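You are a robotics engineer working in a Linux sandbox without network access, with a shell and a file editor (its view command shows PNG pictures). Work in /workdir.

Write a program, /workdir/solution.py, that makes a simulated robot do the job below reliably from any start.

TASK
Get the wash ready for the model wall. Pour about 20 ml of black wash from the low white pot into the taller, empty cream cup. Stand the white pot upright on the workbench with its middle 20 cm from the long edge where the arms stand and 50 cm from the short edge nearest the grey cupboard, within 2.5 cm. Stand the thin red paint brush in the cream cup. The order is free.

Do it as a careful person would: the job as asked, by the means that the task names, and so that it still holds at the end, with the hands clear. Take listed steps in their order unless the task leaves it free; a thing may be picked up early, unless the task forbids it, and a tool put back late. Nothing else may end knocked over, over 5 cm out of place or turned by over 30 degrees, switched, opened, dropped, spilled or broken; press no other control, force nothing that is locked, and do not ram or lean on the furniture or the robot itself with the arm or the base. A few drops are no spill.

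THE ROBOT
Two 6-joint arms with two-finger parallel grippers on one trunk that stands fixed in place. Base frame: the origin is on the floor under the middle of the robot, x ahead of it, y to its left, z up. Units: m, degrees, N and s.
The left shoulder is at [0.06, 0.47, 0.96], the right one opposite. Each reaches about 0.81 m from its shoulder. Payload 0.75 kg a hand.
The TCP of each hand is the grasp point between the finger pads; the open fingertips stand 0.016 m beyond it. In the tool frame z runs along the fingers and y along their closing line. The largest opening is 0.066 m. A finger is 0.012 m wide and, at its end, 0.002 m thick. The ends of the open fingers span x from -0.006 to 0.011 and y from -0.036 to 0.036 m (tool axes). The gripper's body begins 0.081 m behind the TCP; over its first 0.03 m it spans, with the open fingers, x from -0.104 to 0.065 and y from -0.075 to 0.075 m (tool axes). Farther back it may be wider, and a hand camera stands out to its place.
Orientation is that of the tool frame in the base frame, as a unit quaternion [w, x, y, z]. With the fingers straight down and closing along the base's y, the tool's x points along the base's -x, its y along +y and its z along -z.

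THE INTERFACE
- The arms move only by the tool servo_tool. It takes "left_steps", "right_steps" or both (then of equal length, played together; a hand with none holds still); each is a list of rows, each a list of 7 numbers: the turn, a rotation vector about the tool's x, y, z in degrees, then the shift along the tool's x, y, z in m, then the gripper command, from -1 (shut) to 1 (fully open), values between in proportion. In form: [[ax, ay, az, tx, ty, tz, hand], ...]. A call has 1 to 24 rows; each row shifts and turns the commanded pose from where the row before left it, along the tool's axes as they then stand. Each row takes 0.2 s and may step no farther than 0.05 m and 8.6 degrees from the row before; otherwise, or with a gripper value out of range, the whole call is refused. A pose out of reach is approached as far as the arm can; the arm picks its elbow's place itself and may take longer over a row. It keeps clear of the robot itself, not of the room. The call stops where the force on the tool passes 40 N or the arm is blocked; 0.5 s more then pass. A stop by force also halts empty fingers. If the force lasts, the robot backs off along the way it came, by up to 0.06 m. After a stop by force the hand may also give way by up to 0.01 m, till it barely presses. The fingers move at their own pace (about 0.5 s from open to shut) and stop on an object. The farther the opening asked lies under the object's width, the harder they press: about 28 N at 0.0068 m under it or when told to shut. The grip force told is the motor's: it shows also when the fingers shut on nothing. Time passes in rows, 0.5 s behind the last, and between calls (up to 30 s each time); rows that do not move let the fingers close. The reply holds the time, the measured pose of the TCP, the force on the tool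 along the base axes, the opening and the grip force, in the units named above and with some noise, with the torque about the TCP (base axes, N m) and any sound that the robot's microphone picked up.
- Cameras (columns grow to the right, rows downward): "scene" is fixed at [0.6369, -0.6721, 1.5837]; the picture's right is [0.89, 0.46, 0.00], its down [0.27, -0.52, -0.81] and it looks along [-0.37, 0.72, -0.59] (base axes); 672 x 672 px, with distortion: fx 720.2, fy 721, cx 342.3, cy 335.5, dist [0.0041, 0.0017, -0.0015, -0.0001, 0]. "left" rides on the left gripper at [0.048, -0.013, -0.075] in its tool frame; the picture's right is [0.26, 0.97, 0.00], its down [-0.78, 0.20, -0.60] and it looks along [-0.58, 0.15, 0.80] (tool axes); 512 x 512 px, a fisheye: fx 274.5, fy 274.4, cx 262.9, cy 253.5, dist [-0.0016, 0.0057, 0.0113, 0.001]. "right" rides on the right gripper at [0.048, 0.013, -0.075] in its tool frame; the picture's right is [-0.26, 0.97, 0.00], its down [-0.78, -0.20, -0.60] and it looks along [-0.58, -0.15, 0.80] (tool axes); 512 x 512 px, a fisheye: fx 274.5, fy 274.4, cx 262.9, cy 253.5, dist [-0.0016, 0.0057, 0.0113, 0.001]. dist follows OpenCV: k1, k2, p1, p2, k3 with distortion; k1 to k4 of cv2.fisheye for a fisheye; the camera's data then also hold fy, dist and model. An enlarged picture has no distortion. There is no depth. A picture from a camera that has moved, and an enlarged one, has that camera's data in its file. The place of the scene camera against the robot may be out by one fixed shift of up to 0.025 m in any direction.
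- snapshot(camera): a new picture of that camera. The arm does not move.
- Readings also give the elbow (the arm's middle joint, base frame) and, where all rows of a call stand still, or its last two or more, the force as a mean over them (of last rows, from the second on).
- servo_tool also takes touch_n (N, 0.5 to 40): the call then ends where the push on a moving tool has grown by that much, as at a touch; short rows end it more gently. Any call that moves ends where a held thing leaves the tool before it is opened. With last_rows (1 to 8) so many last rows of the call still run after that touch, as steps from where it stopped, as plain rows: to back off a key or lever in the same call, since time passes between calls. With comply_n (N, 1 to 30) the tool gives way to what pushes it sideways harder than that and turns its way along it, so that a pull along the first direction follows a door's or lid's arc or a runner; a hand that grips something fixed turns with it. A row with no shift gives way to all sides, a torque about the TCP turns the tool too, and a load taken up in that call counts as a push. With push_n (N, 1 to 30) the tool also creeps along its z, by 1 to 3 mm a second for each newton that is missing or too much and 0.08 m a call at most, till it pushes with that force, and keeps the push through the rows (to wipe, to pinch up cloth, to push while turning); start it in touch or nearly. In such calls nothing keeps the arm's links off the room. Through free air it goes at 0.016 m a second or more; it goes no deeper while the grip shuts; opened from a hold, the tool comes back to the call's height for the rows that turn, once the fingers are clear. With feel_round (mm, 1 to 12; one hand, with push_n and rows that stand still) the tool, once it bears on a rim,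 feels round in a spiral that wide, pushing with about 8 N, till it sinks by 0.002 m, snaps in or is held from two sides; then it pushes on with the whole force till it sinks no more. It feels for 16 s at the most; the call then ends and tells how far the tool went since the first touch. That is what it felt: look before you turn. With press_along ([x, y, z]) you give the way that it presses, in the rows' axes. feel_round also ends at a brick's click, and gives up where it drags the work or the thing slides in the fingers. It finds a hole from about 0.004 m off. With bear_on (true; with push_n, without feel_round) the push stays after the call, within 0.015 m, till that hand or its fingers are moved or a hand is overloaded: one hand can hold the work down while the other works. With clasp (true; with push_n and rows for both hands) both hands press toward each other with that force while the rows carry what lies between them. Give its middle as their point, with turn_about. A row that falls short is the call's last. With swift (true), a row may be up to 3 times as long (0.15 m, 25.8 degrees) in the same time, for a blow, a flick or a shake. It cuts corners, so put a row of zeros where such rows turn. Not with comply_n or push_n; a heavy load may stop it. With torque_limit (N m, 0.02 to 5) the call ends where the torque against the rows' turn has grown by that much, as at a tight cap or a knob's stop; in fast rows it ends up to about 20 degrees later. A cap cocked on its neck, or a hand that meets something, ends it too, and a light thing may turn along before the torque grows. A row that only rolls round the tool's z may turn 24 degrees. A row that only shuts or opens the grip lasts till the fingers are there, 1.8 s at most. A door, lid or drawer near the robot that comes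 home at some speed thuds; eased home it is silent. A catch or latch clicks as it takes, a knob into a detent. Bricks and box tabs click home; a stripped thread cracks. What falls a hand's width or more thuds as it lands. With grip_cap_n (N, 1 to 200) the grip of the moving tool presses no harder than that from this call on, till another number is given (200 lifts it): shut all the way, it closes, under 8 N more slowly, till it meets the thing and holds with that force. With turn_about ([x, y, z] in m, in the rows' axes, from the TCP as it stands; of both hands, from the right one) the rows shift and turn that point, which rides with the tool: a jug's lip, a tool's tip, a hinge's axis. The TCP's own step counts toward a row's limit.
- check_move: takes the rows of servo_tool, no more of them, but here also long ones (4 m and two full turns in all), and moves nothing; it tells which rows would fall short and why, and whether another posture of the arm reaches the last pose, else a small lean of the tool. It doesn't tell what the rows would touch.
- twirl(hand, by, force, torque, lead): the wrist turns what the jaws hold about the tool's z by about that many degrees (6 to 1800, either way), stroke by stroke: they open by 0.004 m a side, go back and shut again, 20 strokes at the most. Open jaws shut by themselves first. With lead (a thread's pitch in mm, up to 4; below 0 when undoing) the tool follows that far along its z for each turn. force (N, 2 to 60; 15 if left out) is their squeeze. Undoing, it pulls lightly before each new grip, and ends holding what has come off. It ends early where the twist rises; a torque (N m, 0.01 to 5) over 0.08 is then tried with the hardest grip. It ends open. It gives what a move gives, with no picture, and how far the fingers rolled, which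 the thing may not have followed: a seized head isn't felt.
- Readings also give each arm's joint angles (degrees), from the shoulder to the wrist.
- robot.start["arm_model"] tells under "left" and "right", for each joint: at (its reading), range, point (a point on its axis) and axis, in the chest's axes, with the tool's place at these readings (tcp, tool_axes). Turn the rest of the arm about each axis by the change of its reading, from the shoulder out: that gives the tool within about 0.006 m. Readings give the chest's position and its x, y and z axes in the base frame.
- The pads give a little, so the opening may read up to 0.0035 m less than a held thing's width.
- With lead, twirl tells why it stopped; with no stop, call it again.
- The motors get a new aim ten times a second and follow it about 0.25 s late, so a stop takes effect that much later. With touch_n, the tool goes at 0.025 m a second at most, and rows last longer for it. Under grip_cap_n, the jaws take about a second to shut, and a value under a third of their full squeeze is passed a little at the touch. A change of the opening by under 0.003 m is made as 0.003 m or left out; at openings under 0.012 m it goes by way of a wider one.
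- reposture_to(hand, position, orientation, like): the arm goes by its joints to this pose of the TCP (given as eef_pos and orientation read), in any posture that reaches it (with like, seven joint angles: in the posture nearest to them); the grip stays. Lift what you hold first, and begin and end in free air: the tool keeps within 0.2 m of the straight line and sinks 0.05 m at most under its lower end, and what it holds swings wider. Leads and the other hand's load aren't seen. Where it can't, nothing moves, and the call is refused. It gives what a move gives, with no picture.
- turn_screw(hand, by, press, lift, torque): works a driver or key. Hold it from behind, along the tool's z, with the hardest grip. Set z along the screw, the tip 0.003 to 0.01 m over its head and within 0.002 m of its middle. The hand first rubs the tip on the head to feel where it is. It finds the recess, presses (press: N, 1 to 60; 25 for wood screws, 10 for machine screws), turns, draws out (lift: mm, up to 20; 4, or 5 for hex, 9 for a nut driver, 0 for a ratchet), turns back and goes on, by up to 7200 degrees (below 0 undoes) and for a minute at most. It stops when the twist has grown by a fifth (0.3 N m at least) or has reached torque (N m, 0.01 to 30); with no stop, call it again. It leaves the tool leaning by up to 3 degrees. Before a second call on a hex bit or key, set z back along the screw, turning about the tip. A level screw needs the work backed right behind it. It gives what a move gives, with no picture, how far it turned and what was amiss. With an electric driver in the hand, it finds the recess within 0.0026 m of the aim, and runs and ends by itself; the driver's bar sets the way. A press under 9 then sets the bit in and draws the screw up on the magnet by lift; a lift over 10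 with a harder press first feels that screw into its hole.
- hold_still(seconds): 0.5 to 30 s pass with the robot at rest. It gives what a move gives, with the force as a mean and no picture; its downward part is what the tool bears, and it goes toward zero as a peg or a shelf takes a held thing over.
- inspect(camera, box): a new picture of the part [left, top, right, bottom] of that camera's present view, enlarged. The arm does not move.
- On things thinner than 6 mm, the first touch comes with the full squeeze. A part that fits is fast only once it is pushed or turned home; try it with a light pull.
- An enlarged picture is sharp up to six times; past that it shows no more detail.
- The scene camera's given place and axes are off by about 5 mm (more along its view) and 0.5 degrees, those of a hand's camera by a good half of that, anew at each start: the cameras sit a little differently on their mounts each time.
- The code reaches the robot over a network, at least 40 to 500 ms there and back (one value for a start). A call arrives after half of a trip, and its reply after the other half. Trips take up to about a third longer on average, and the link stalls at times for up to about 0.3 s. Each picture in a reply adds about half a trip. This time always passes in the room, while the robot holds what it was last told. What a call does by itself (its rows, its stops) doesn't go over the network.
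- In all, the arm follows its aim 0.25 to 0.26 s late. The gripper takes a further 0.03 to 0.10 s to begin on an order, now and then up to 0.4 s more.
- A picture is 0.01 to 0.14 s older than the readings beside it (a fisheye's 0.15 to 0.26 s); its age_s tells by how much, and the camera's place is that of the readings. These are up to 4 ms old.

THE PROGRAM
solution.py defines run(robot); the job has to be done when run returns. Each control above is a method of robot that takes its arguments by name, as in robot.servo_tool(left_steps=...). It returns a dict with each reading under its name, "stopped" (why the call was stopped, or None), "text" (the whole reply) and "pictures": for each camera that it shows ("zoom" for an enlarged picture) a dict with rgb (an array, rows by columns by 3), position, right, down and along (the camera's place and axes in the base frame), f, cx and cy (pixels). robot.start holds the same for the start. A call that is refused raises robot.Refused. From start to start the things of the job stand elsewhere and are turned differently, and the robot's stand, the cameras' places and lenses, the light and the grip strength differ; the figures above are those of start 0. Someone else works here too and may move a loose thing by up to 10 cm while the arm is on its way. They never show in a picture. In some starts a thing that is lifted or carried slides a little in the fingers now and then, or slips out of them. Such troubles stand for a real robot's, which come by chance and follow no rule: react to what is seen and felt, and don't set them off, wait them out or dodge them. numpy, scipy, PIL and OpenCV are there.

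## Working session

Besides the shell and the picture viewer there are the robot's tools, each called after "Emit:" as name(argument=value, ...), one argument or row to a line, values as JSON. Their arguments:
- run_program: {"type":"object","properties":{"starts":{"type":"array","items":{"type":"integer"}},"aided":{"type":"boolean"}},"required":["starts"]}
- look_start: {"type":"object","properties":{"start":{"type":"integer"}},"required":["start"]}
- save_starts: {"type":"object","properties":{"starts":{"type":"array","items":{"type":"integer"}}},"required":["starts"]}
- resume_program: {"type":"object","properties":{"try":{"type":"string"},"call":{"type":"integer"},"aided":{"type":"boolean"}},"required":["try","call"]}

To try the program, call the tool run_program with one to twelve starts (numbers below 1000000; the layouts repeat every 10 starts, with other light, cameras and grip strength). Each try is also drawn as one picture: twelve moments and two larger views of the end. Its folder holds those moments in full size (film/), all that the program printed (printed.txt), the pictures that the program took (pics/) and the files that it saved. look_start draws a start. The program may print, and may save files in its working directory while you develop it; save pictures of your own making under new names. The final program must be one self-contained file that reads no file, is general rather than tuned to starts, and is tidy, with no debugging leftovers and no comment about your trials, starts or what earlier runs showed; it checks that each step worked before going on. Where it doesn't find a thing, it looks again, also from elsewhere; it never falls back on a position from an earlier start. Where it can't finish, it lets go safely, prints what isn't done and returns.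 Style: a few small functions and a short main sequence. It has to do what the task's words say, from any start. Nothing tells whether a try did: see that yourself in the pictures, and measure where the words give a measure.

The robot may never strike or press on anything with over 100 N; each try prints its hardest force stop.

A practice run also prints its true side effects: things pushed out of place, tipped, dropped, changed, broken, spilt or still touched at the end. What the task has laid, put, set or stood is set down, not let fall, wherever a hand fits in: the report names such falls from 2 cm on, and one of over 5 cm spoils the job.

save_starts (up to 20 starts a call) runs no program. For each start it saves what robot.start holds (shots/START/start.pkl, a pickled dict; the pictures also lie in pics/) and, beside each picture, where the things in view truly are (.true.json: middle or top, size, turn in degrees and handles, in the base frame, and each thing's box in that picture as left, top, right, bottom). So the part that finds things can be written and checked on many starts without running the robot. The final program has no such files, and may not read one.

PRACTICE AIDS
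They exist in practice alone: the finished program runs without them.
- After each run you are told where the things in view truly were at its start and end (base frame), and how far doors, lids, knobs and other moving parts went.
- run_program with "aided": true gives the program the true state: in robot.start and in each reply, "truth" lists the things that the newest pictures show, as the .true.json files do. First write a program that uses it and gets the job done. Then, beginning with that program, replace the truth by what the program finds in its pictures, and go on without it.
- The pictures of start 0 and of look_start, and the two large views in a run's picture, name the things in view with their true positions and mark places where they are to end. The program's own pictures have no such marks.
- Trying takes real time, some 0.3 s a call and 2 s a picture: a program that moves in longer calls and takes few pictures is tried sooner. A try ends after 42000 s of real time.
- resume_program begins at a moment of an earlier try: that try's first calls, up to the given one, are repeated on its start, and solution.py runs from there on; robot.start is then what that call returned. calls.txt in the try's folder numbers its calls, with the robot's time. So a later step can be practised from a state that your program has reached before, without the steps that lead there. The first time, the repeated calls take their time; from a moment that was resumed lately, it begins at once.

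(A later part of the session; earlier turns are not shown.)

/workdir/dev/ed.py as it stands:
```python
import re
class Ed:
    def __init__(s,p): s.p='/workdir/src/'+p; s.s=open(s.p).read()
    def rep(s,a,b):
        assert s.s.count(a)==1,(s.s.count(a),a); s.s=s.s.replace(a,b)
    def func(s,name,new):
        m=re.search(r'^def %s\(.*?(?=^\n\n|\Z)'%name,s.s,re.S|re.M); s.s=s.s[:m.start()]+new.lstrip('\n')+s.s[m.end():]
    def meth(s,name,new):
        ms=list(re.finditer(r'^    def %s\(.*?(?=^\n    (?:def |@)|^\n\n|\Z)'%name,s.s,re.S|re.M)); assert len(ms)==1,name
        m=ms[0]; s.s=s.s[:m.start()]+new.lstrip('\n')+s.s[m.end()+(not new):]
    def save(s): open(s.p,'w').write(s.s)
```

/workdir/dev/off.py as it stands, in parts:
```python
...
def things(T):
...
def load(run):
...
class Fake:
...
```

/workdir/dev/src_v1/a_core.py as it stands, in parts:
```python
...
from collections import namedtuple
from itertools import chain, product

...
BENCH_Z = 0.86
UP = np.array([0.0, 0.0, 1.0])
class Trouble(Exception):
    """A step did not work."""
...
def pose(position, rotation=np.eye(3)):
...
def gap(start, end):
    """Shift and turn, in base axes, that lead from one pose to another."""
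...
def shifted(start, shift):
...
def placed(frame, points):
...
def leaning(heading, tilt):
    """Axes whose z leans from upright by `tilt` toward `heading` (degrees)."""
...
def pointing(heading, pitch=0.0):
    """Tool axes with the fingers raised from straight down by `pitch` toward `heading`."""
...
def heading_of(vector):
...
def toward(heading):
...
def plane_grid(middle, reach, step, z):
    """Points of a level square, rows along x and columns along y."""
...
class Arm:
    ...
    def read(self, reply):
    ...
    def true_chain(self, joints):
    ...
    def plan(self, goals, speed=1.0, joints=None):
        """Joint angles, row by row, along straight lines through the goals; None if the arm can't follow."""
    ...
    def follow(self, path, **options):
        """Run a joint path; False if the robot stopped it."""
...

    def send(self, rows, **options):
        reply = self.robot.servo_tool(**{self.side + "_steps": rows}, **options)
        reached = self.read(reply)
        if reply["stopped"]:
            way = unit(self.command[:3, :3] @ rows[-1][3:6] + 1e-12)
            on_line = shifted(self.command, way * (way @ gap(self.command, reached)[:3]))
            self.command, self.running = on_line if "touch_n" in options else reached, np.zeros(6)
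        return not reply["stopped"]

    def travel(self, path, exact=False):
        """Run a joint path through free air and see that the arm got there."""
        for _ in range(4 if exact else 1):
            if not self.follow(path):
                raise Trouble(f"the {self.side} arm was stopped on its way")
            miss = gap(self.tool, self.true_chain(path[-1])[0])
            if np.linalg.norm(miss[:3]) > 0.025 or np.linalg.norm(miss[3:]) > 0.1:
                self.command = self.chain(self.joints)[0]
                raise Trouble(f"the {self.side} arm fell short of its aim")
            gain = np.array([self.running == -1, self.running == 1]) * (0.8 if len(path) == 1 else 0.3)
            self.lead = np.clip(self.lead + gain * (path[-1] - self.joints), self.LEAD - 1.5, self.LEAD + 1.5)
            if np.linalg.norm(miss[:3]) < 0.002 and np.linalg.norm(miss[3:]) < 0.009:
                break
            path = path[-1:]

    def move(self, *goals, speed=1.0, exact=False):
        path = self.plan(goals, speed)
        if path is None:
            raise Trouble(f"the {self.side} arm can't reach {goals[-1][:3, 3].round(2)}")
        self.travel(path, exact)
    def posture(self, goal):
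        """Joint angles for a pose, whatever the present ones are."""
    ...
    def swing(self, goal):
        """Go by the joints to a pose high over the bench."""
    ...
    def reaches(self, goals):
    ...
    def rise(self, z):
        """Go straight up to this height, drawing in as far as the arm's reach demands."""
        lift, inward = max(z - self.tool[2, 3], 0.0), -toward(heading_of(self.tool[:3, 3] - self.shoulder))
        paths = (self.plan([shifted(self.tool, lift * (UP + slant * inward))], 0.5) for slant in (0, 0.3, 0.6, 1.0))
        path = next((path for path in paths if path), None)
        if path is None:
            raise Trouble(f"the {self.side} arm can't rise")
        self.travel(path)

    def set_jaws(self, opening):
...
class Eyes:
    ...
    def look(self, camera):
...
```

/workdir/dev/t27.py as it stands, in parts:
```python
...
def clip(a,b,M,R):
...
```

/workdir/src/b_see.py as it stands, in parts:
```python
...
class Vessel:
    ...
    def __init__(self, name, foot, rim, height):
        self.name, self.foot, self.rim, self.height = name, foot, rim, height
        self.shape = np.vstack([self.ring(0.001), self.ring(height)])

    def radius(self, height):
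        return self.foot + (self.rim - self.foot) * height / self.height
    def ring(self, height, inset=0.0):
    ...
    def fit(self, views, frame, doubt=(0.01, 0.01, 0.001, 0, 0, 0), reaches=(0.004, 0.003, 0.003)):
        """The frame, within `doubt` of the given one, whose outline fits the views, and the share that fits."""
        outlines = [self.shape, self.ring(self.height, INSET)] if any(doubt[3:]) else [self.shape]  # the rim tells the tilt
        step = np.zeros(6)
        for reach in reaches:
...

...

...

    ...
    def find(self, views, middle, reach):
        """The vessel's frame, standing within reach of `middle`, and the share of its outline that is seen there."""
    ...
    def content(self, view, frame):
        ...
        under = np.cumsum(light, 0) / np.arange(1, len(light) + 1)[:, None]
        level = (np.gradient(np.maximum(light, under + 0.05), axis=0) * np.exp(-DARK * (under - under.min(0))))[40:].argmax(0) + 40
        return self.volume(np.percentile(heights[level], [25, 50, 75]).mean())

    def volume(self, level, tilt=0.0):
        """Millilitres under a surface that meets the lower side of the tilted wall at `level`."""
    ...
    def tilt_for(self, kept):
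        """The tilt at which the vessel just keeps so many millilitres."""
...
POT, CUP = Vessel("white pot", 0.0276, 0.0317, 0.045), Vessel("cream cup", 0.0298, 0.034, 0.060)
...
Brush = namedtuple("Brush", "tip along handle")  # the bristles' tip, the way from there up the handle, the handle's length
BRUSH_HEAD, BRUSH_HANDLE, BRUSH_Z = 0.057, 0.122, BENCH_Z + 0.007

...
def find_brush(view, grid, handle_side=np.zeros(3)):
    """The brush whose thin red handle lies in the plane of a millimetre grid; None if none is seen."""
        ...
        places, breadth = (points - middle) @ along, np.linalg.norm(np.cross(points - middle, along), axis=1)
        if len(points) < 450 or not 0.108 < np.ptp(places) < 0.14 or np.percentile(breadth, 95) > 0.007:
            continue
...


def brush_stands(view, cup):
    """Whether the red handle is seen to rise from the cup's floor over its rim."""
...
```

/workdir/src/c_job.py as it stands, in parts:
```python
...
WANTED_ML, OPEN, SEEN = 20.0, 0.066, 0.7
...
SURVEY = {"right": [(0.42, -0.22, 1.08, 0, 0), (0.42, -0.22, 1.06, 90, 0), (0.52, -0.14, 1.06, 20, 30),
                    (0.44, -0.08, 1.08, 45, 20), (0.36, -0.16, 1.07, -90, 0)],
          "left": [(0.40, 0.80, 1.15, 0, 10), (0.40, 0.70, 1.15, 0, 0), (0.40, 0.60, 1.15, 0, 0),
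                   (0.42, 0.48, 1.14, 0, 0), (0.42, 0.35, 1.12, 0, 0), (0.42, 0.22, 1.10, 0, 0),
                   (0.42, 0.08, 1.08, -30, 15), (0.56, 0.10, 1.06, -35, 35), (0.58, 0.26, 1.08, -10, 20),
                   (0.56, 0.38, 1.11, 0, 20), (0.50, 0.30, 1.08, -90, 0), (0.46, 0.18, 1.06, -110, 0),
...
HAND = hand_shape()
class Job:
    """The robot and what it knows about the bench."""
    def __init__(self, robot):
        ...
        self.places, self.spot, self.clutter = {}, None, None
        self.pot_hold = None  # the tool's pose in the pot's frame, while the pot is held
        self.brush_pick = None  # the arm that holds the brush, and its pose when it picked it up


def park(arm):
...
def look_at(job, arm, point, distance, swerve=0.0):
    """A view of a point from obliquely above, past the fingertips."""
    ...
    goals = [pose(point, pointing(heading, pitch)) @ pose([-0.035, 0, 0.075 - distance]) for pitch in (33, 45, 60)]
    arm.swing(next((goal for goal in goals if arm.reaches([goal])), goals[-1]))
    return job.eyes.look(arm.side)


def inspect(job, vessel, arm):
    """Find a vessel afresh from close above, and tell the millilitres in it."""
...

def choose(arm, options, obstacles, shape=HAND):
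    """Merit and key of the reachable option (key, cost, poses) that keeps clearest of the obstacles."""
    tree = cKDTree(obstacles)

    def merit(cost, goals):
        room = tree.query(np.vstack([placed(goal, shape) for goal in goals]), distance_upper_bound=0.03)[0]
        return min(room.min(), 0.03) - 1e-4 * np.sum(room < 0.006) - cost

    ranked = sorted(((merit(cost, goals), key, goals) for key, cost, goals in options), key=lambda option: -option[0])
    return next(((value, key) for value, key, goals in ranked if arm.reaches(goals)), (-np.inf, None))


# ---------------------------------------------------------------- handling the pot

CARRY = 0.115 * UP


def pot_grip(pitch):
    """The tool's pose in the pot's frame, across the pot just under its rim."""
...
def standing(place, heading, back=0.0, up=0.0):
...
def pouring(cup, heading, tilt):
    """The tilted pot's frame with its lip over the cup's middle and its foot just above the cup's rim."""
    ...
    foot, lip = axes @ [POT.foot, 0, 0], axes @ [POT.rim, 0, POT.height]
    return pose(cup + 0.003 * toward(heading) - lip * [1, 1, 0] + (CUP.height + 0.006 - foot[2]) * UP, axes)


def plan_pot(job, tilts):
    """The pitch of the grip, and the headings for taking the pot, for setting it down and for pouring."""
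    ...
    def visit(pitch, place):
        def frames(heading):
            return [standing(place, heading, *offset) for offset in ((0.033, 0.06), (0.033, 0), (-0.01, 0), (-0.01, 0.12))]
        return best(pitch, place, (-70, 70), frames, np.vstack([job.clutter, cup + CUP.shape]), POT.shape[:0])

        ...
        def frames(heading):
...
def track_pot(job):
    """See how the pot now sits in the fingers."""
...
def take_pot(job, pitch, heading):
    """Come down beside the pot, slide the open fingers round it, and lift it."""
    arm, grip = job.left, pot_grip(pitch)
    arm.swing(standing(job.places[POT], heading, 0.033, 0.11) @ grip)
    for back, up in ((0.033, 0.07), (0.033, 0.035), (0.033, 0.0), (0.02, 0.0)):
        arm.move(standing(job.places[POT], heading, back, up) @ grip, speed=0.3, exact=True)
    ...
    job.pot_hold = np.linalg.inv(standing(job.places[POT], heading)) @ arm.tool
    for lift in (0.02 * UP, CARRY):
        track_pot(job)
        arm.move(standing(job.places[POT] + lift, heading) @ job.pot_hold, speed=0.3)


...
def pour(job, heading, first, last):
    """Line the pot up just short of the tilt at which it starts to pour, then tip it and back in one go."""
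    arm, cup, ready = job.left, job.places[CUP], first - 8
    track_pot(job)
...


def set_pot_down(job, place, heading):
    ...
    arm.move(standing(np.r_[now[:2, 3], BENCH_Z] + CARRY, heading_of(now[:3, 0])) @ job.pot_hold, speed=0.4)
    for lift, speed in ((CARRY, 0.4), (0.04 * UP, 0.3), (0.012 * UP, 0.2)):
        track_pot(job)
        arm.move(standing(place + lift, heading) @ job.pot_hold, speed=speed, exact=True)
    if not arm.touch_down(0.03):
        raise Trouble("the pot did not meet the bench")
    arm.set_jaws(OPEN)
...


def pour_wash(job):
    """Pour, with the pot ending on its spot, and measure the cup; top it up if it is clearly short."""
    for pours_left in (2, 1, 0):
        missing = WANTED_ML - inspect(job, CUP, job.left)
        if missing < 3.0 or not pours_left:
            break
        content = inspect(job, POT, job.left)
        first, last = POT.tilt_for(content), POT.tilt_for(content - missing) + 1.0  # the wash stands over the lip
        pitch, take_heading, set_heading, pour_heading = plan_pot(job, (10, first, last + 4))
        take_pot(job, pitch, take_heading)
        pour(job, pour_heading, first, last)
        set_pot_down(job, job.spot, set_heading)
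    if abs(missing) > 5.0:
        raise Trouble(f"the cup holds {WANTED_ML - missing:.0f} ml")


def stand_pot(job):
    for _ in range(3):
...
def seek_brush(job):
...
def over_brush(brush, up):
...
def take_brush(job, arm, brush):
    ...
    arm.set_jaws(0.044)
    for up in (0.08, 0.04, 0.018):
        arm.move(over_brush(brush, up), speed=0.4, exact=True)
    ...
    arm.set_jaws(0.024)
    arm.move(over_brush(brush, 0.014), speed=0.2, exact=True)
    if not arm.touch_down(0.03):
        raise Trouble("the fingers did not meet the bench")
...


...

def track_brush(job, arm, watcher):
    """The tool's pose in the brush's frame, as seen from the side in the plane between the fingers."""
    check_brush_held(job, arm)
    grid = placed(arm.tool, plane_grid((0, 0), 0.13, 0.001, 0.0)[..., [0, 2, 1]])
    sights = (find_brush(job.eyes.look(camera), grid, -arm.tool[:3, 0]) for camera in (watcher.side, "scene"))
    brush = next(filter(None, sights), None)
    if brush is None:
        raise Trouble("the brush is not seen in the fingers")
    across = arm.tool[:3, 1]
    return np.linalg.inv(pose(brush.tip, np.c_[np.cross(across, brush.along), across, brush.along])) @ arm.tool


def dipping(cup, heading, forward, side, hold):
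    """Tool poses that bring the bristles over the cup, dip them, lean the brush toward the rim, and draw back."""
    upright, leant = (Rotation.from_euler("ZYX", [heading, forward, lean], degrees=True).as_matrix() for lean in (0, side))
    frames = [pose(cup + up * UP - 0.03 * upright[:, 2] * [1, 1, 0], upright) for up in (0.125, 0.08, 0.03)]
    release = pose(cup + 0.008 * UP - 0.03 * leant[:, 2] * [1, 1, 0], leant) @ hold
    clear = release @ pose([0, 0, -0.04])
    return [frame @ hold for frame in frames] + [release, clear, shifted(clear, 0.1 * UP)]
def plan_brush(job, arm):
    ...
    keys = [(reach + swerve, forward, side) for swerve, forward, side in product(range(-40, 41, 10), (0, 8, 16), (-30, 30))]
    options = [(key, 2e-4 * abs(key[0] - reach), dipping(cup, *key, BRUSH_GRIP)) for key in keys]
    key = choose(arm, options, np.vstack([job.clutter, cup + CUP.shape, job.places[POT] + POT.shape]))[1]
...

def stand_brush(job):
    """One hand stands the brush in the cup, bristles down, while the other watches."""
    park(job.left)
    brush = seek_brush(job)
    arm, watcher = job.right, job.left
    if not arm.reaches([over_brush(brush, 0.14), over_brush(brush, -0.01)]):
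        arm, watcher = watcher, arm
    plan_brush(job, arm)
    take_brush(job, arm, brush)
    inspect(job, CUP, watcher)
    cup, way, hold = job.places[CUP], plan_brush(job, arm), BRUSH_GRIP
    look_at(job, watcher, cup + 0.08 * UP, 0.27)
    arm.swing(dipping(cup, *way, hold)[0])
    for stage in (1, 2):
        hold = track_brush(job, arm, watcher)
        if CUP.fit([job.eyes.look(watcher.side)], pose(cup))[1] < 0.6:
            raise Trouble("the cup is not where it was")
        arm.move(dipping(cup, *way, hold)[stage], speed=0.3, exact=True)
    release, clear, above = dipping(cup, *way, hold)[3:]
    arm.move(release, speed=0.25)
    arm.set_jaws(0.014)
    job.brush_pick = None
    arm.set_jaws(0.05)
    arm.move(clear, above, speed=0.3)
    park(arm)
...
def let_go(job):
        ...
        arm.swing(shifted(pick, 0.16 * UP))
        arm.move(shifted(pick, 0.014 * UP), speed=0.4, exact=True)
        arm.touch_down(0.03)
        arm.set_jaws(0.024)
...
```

```bash
cd /workdir && python3 - <<'E'
exec(open('/workdir/dev/ed.py').read())
e=Ed('b_see.py')
e.rep('''        outlines = [self.shape, self.ring(self.height, INSET)] if any(doubt[3:]) else [self.shape]  # the rim tells the tilt
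''','''        outlines = [self.shape, self.mouth] if any(doubt[3:]) else [self.shape]  # the mouth tells the tilt
''')
e.rep('''self.ring(0.001), self.ring(height)])
''','''self.ring(0.001), self.ring(height)])
        self.mouth = self.ring(height, self.WALL / 2)
''')
e.rep('''        level = (np.gradient(np.maximum(light, under + 0.05), axis=0) * np.exp(-DARK * (under - under.min(0))))[40:].argmax(0) + 40
        return self.volume(np.percentile(heights[level], [25, 50, 75]).mean())
''','''        edge = np.gradient(np.maximum(light, under + 0.05), axis=0) * np.exp(5 * (under.min(0) - under))
        return self.volume(np.percentile(heights[40 + edge[40:].argmax(0)], [25, 50, 75]).mean())
''')
e.rep("0.057, 0.122,","0.056, 0.1235,"); e.rep("0.108 < np.ptp(places) < 0.14","0.1 < np.ptp(places) < 0.15")
e.save()

e=Ed('a_core.py')
e.rep("from itertools","from contextlib import suppress\nfrom itertools")
e.meth('send','''
    def send(self, rows, **options):
        reply = self.robot.servo_tool(**{self.side + "_steps": rows}, **options)
        reached = self.read(reply)
        if reply["stopped"]:  # a stop leaves the commanded pose unknown, so it is set anew
            self.command, self.running = reached, np.zeros(6)
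            with suppress(self.robot.Refused):
                self.read(self.robot.reposture_to(
                    hand=self.side, position=reply[self.side + "_eef_pos"],
                    orientation=reply[self.side + "_orientation"], like=reply[self.side + "_joint angles"]))
        return not reply["stopped"]
''')
e.meth('travel','''
    def travel(self, path, exact=False):
        """Run a joint path through free air and see that the arm got there."""
        for tries_left in (3, 2, 1, 0):
            if not self.follow(path):
                # With the elbow nearly straight, the joints' friction alone can read as a force that stops the arm.
                if self.joints[2] > 60 or not tries_left:
                    raise Trouble(f"the {self.side} arm was stopped on its way")
                path = path[np.abs(path - self.joints).max(1).argmin():]
                continue
            miss = gap(self.tool, self.true_chain(path[-1])[0])
            if np.linalg.norm(miss[:3]) > 0.03 or np.linalg.norm(miss[3:]) > 0.12:
                raise Trouble(f"the {self.side} arm fell short of its aim")
            gain = np.array([self.running == -1, self.running == 1]) * (0.8 if len(path) == 1 else 0.3)
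            self.lead = np.clip(self.lead + gain * (path[-1] - self.joints), self.LEAD - 1.5, self.LEAD + 1.5)
            if not exact or (np.linalg.norm(miss[:3]) < 0.002 and np.linalg.norm(miss[3:]) < 0.009):
                break
            path = path[-1:]
''')
e.meth('reaches','''
    def strain(self, goals):
        """Degrees by which these poses straighten the elbow past its easy range; infinite if out of reach."""
        first = self.posture(goals[0])
        path = first is not None and self.plan(goals, 2.0, first)
        return max(0.0, 48.0 - np.min(path, 0)[2]) if path else np.inf
''')
e.meth('touch_down','''
    def touch_down(self, height):
        """Sink till the tool, or what it holds, meets the bench about `height` below; False if it doesn't."""
        level = shifted(self.tool, -height * UP)
        for _ in range(4):
            # The joints' friction feels like a touch as they start to run, so the first millimetres go unfelt.
            self.move(shifted(level, (self.tool[2, 3] - level[2, 3] - 0.005) * UP), speed=0.08)
            path = self.plan([shifted(level, -0.018 * UP)], 0.06)
            if path is None or self.follow(path, touch_n=4.0):
                return False
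            if self.tool[2, 3] < level[2, 3] + 0.005:
                break
        return True
''')
e.rep('''        lift, inward = max(z - self.tool[2, 3], 0.0), -toward(heading_of(self.tool[:3, 3] - self.shoulder))
        paths = (self.plan([shifted(self.tool, lift * (UP + slant * inward))], 0.5) for slant in (0, 0.3, 0.6, 1.0))
        path = next((path for path in paths if path), None)
        if path is None:
            raise Trouble(f"the {self.side} arm can't rise")
        self.travel(path)
''','''        lift, inward = z - self.tool[2, 3], -toward(heading_of(self.tool[:3, 3] - self.shoulder))
        if lift > 0.005:
            paths = [self.plan([shifted(self.tool, lift * (UP + slant * inward))], 0.5) for slant in (0, 0.3, 0.6, 1)]
            if not any(paths):
                raise Trouble(f"the {self.side} arm can't rise")
            self.travel(max(filter(None, paths), key=lambda path: min(path[-1][2], 48.0)))
''')
e.save()

e=Ed('c_job.py')
e.rep('''        self.pot_hold = None  #''','''        self.filled = 0.0  # millilitres in the pot before pouring
        self.pot_hold = None  #''')
e.rep("arm.swing(next((goal for goal in goals if arm.reaches([goal])), goals[-1]))","arm.swing(min(goals, key=lambda goal: arm.strain([goal])))")
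e.func('choose','''
def choose(arm, options, obstacles, shape=HAND):
    """Merit and key of the option (key, cost, poses) that is in easy reach and keeps clearest of the obstacles."""
    tree = cKDTree(obstacles)

    def merit(cost, goals):
        room = tree.query(np.vstack([placed(goal, shape) for goal in goals]), distance_upper_bound=0.03)[0]
        return min(room.min(), 0.03) - 0.002 * np.sqrt(np.sum(room < 0.006)) - cost

    best = -np.inf, None
    for value, key, goals in sorted(((merit(cost, goals), key, goals) for key, cost, goals in options), reverse=True):
        if value > best[0]:
            best = max(best, (value - 0.001 * arm.strain(goals), key), key=lambda option: option[0])
    return best
''')
e.rep('''        def frames(heading):
            return [standing(place, heading, *offset) for offset in ((0.033, 0.06), (0.033, 0), (-0.01, 0), (-0.01, 0.12))]
        return best(pitch, place, (-70, 70)''','''        def frames(heading):
            return [standing(place, heading, *offset) for offset in ((0.04, 0.115), (0.033, 0.04), (0.033, 0), (-0.005, 0))]
        return best(pitch, place, (-80, 80)''')
e.rep("0.003 * toward(heading) - lip","0.002 * toward(heading) - lip")
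e.rep('''    arm.swing(standing(job.places[POT], heading, 0.033, 0.11) @ grip)
''','''    arm.swing(standing(job.places[POT] + CARRY, heading, 0.045) @ grip)
''')
e.rep('''    for lift in (0.02 * UP, CARRY):
        track_pot(job)
        arm.move(standing(job.places[POT] + lift, heading) @ job.pot_hold, speed=0.3)
''','''    for lift, back in ((0.02 * UP, 0.0), (CARRY, 0.045)):
        track_pot(job)
        arm.move(standing(job.places[POT] + lift, heading, back) @ job.pot_hold, speed=0.3)
''')
e.rep("job.places[CUP], first - 8","job.places[CUP], first - 5")
e.rep('''    for lift, speed in ((CARRY, 0.4), (0.04 * UP, 0.3), (0.012 * UP, 0.2)):''','''    for lift, speed in ((CARRY, 0.4), (0.045 * UP, 0.3), (0.016 * UP, 0.2)):''')
e.rep('''    if not arm.touch_down(0.03):
        raise Trouble("the pot did''','''    if not arm.touch_down(0.016):
        raise Trouble("the pot did''')
e.func('pour_wash','''
def pour_wash(job):
    """Pour, with the pot ending on its spot, and measure both vessels; top the cup up if it is clearly short."""
    for pours_left in (2, 1, 0):
        in_cup, in_pot = inspect(job, CUP, job.left), inspect(job, POT, job.left)
        job.filled = max(job.filled, in_pot)
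        kept = job.filled - WANTED_ML
        if kept < 0 or in_pot < kept + 3.0 or not pours_left:
            break
        first, last = POT.tilt_for(in_pot), POT.tilt_for(kept) + OVERTILT
        pitch, take_heading, set_heading, pour_heading = plan_pot(job, (10, first, last + 4))
        take_pot(job, pitch, take_heading)
        pour(job, pour_heading, first, last)
        set_pot_down(job, job.spot, set_heading)
    if abs(in_pot - kept) > 4.0 or abs(in_cup - WANTED_ML) > 6.0:
        raise Trouble(f"the pot has lost {job.filled - in_pot:.0f} ml and the cup holds {in_cup:.0f} ml")
''')
e.rep("CARRY = 0.115 * UP\n","CARRY = 0.115 * UP\nOVERTILT = 4.4  # degrees; the wash has to stand over the lip before it runs\n")
e.rep('''    arm.move(over_brush(brush, 0.014), speed=0.2, exact=True)
    if not arm.touch_down(0.03):''','''    arm.move(over_brush(brush, 0.015), speed=0.2, exact=True)
    if not arm.touch_down(0.017):''')
e.rep("for up in (0.08, 0.04, 0.018):","for up in (0.08, 0.04, 0.02):")
e.rep('''        arm.move(shifted(pick, 0.014 * UP), speed=0.4, exact=True)
        arm.touch_down(0.03)''','''        arm.move(shifted(pick, 0.016 * UP), speed=0.4, exact=True)
        arm.touch_down(0.016)''')
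e.func('track_brush','''
def track_brush(job, arm, watcher):
    """The cup's place as the holding arm reckons it, and the tool's pose in the brush's frame, seen from the side."""
    check_brush_held(job, arm)
    tool, across = arm.tool, arm.tool[:3, 1]
    between_fingers = placed(tool, plane_grid((0, 0), 0.13, 0.001, 0.0)[..., [0, 2, 1]])
    for distance, swerve in ((0.27, 0), (0.33, 0), (0.33, 20), (0.33, -20)):
        view = look_at(job, watcher, job.places[CUP] + 0.08 * UP, distance, swerve)
        brush, (cup, share) = find_brush(view, between_fingers, -tool[:3, 0]), CUP.find([view], job.places[CUP], 0.11)
        if brush is not None and share > SEEN:
            job.places[CUP] = cup[:3, 3]
            farther = BRUSH_HANDLE / brush.handle - 1  # the handle's known length tells its distance
            offset = farther * across * (across @ (brush.tip - view.position))
            tip = brush.tip + farther * (brush.tip + BRUSH_HEAD * brush.along - view.position)
            frame = pose(tip - offset, np.c_[np.cross(across, brush.along), across, brush.along])
            return job.places[CUP] - offset, np.linalg.inv(frame) @ tool
    raise Trouble("the held brush and the cup are not seen together")
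''')
e.func('stand_brush','''
def stand_brush(job):
    """One hand stands the brush in the cup, bristles down, while the other watches."""
    brush = seek_brush(job)
    arm, watcher = sorted((job.right, job.left), key=lambda arm: arm.strain([over_brush(brush, up) for up in (0.14, -0.01)]))
    plan_brush(job, arm)
    take_brush(job, arm, brush)
    inspect(job, CUP, watcher)
    way = plan_brush(job, arm)
    look_at(job, watcher, job.places[CUP] + 0.08 * UP, 0.27)
    arm.swing(dipping(job.places[CUP], BRUSH_GRIP, *way)[0])
    for stage in (1, 2):
        goals = dipping(*track_brush(job, arm, watcher), *way)
        arm.move(goals[stage], speed=0.3, exact=True)
    release, clear, above = goals[3:]
    arm.move(release, speed=0.25)
    arm.set_jaws(0.014)
    job.brush_pick = None
    arm.set_jaws(0.05)
    arm.move(clear, above, speed=0.3)
    park(arm)
    if not any(brush_stands(job.eyes.look(camera), job.places[CUP]) for camera in (watcher.side, "scene")):
        raise Trouble("the brush is not seen standing in the cup")
''')
e.rep("def dipping(cup, heading, forward, side, hold):","def dipping(cup, hold, heading, forward, side):")
e.rep("dipping(cup, *key, BRUSH_GRIP)","dipping(cup, BRUSH_GRIP, *key)")
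e.save()
E
cat > dev/t30.py <<'E'
exec(open('dev/off.py').read())
FINE=np.mgrid[-0.104:0.066:0.004, -0.076:0.08:0.004, -0.115:0.018:0.004].reshape(3, -1).T
x, y, depth = np.abs(FINE - [0.002, 0.0, 0.016]).T
FINE=FINE[np.where(depth<.097,(x < 0.009 + 0.25 * depth) & (y < 0.036 + 0.4 * depth),True)]
def clear(T,goals):
    P=np.vstack([placed(g,FINE) for g in goals]); out=[]
    for n,t in T.items():
        if 'centre' not in t or n in('wash pot','red paint brush'): continue
        L=(P-t['centre'])@leaning(t.get('yaw',0),0); q=np.abs(L)-np.array(t['size'])/2
        if abs(t['size'][0]-t['size'][1])<.004: q=np.c_[np.hypot(L[:,0],L[:,1])-t['size'][0]/2,q[:,2]]
        out.append((round(1000*(np.linalg.norm(q.clip(0),axis=1)+q.max(1).clip(None,0)).min()),n[:11]))
    return min(out)
for s in map(int,sys.argv[1:]):
    V,T,log=load(f'021_start{s}'); job=Job(Fake(log))
    for n,k,r in log[:50]: T.update(things(r['truth']))
    if s==40:
        for arm in (job.left,job.right): print([int(arm.posture(pose(p[:3],pointing(*p[3:])))[2]) for p in SURVEY[arm.side]])
    job.clutter=np.load(f'runs/021_start{s}/clutter.npy'); job.spot=np.array(T['workbench']['top'])+[-.2,.34,0]
    for vessel,n in ((POT,'wash pot'), (CUP,'mixing cup')):
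        job.places[vessel] = np.r_[T[n]['centre'][:2],BENCH_Z]
        job.clutter = job.clutter[np.linalg.norm((job.clutter - job.places[vessel])[:, :2], axis=1) > vessel.rim + 0.014]
    t=time.time(); p=plan_pot(job,(10,39,63)); t=time.time()-t; g=pot_grip(p[0])
    G=lambda pl,h:[standing(pl,h,*o)@g for o in((.045,.115),(.033,.03),(.033,0),(.016,0),(0,0))]
    print(s,np.round(p),'%.0fs'%t,clear(T,G(job.places[POT],p[1])),'strain %.0f'%job.left.strain(G(job.places[POT],p[1])),clear(T,G(job.spot,p[2])),clear(T,[pouring(job.places[CUP],p[3],a)@g for a in(10,30,60)]),end=' ')
    job.places[POT]=job.spot
    for arm in (job.right,job.left):
        b=plan_brush(job,arm); D=dipping(job.places[CUP],BRUSH_GRIP,*b); print(np.round(b),clear(T,D),'%.0f'%arm.strain(D),end=' ')
    print()
E
export OMP_NUM_THREADS=1; python3 dev/t30.py 40 41 42 43 44 & python3 dev/t30.py 45 46 47 48 49 > /tmp/o; wait; cat /tmp/o
```

```text
[34, 53, 67, 71, 71, 58, 48, 49, 43, 58, 50, 46, 51, 50]
[64, 68, 63, 52, 68]Traceback (most recent call last):
  File "/workdir/dev/t30.py", line 24, in <module>
    print(s,np.round(p),'%.0fs'%t,clear(T,G(job.places[POT],p[1])),'strain %.0f'%job.left.strain(G(job.places[POT],p[1])),clear(T,G(job.spot,p[2])),clear(T,[pouring(job.places[CUP],p[3],a)@g for a in(10,30,60)]),end=' ')
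                                  ~~~~~^^^^^^^^^^^^^^^^^^^^^^^^^^^
  File "/workdir/dev/t30.py", line 9, in clear
    L=(P-t['centre'])@leaning(t.get('yaw',0),0); q=np.abs(L)-np.array(t['size'])/2
                                                                      ~^^^^^^^^
KeyError: 'size'
Traceback (most recent call last):
  File "/workdir/dev/t30.py", line 24, in <module>
    print(s,np.round(p),'%.0fs'%t,clear(T,G(job.places[POT],p[1])),'strain %.0f'%job.left.strain(G(job.places[POT],p[1])),clear(T,G(job.spot,p[2])),clear(T,[pouring(job.places[CUP],p[3],a)@g for a in(10,30,60)]),end=' ')
                                  ~~~~~^^^^^^^^^^^^^^^^^^^^^^^^^^^
  File "/workdir/dev/t30.py", line 9, in clear
    L=(P-t['centre'])@leaning(t.get('yaw',0),0); q=np.abs(L)-np.array(t['size'])/2
                                                                      ~^^^^^^^^
KeyError: 'size'
```

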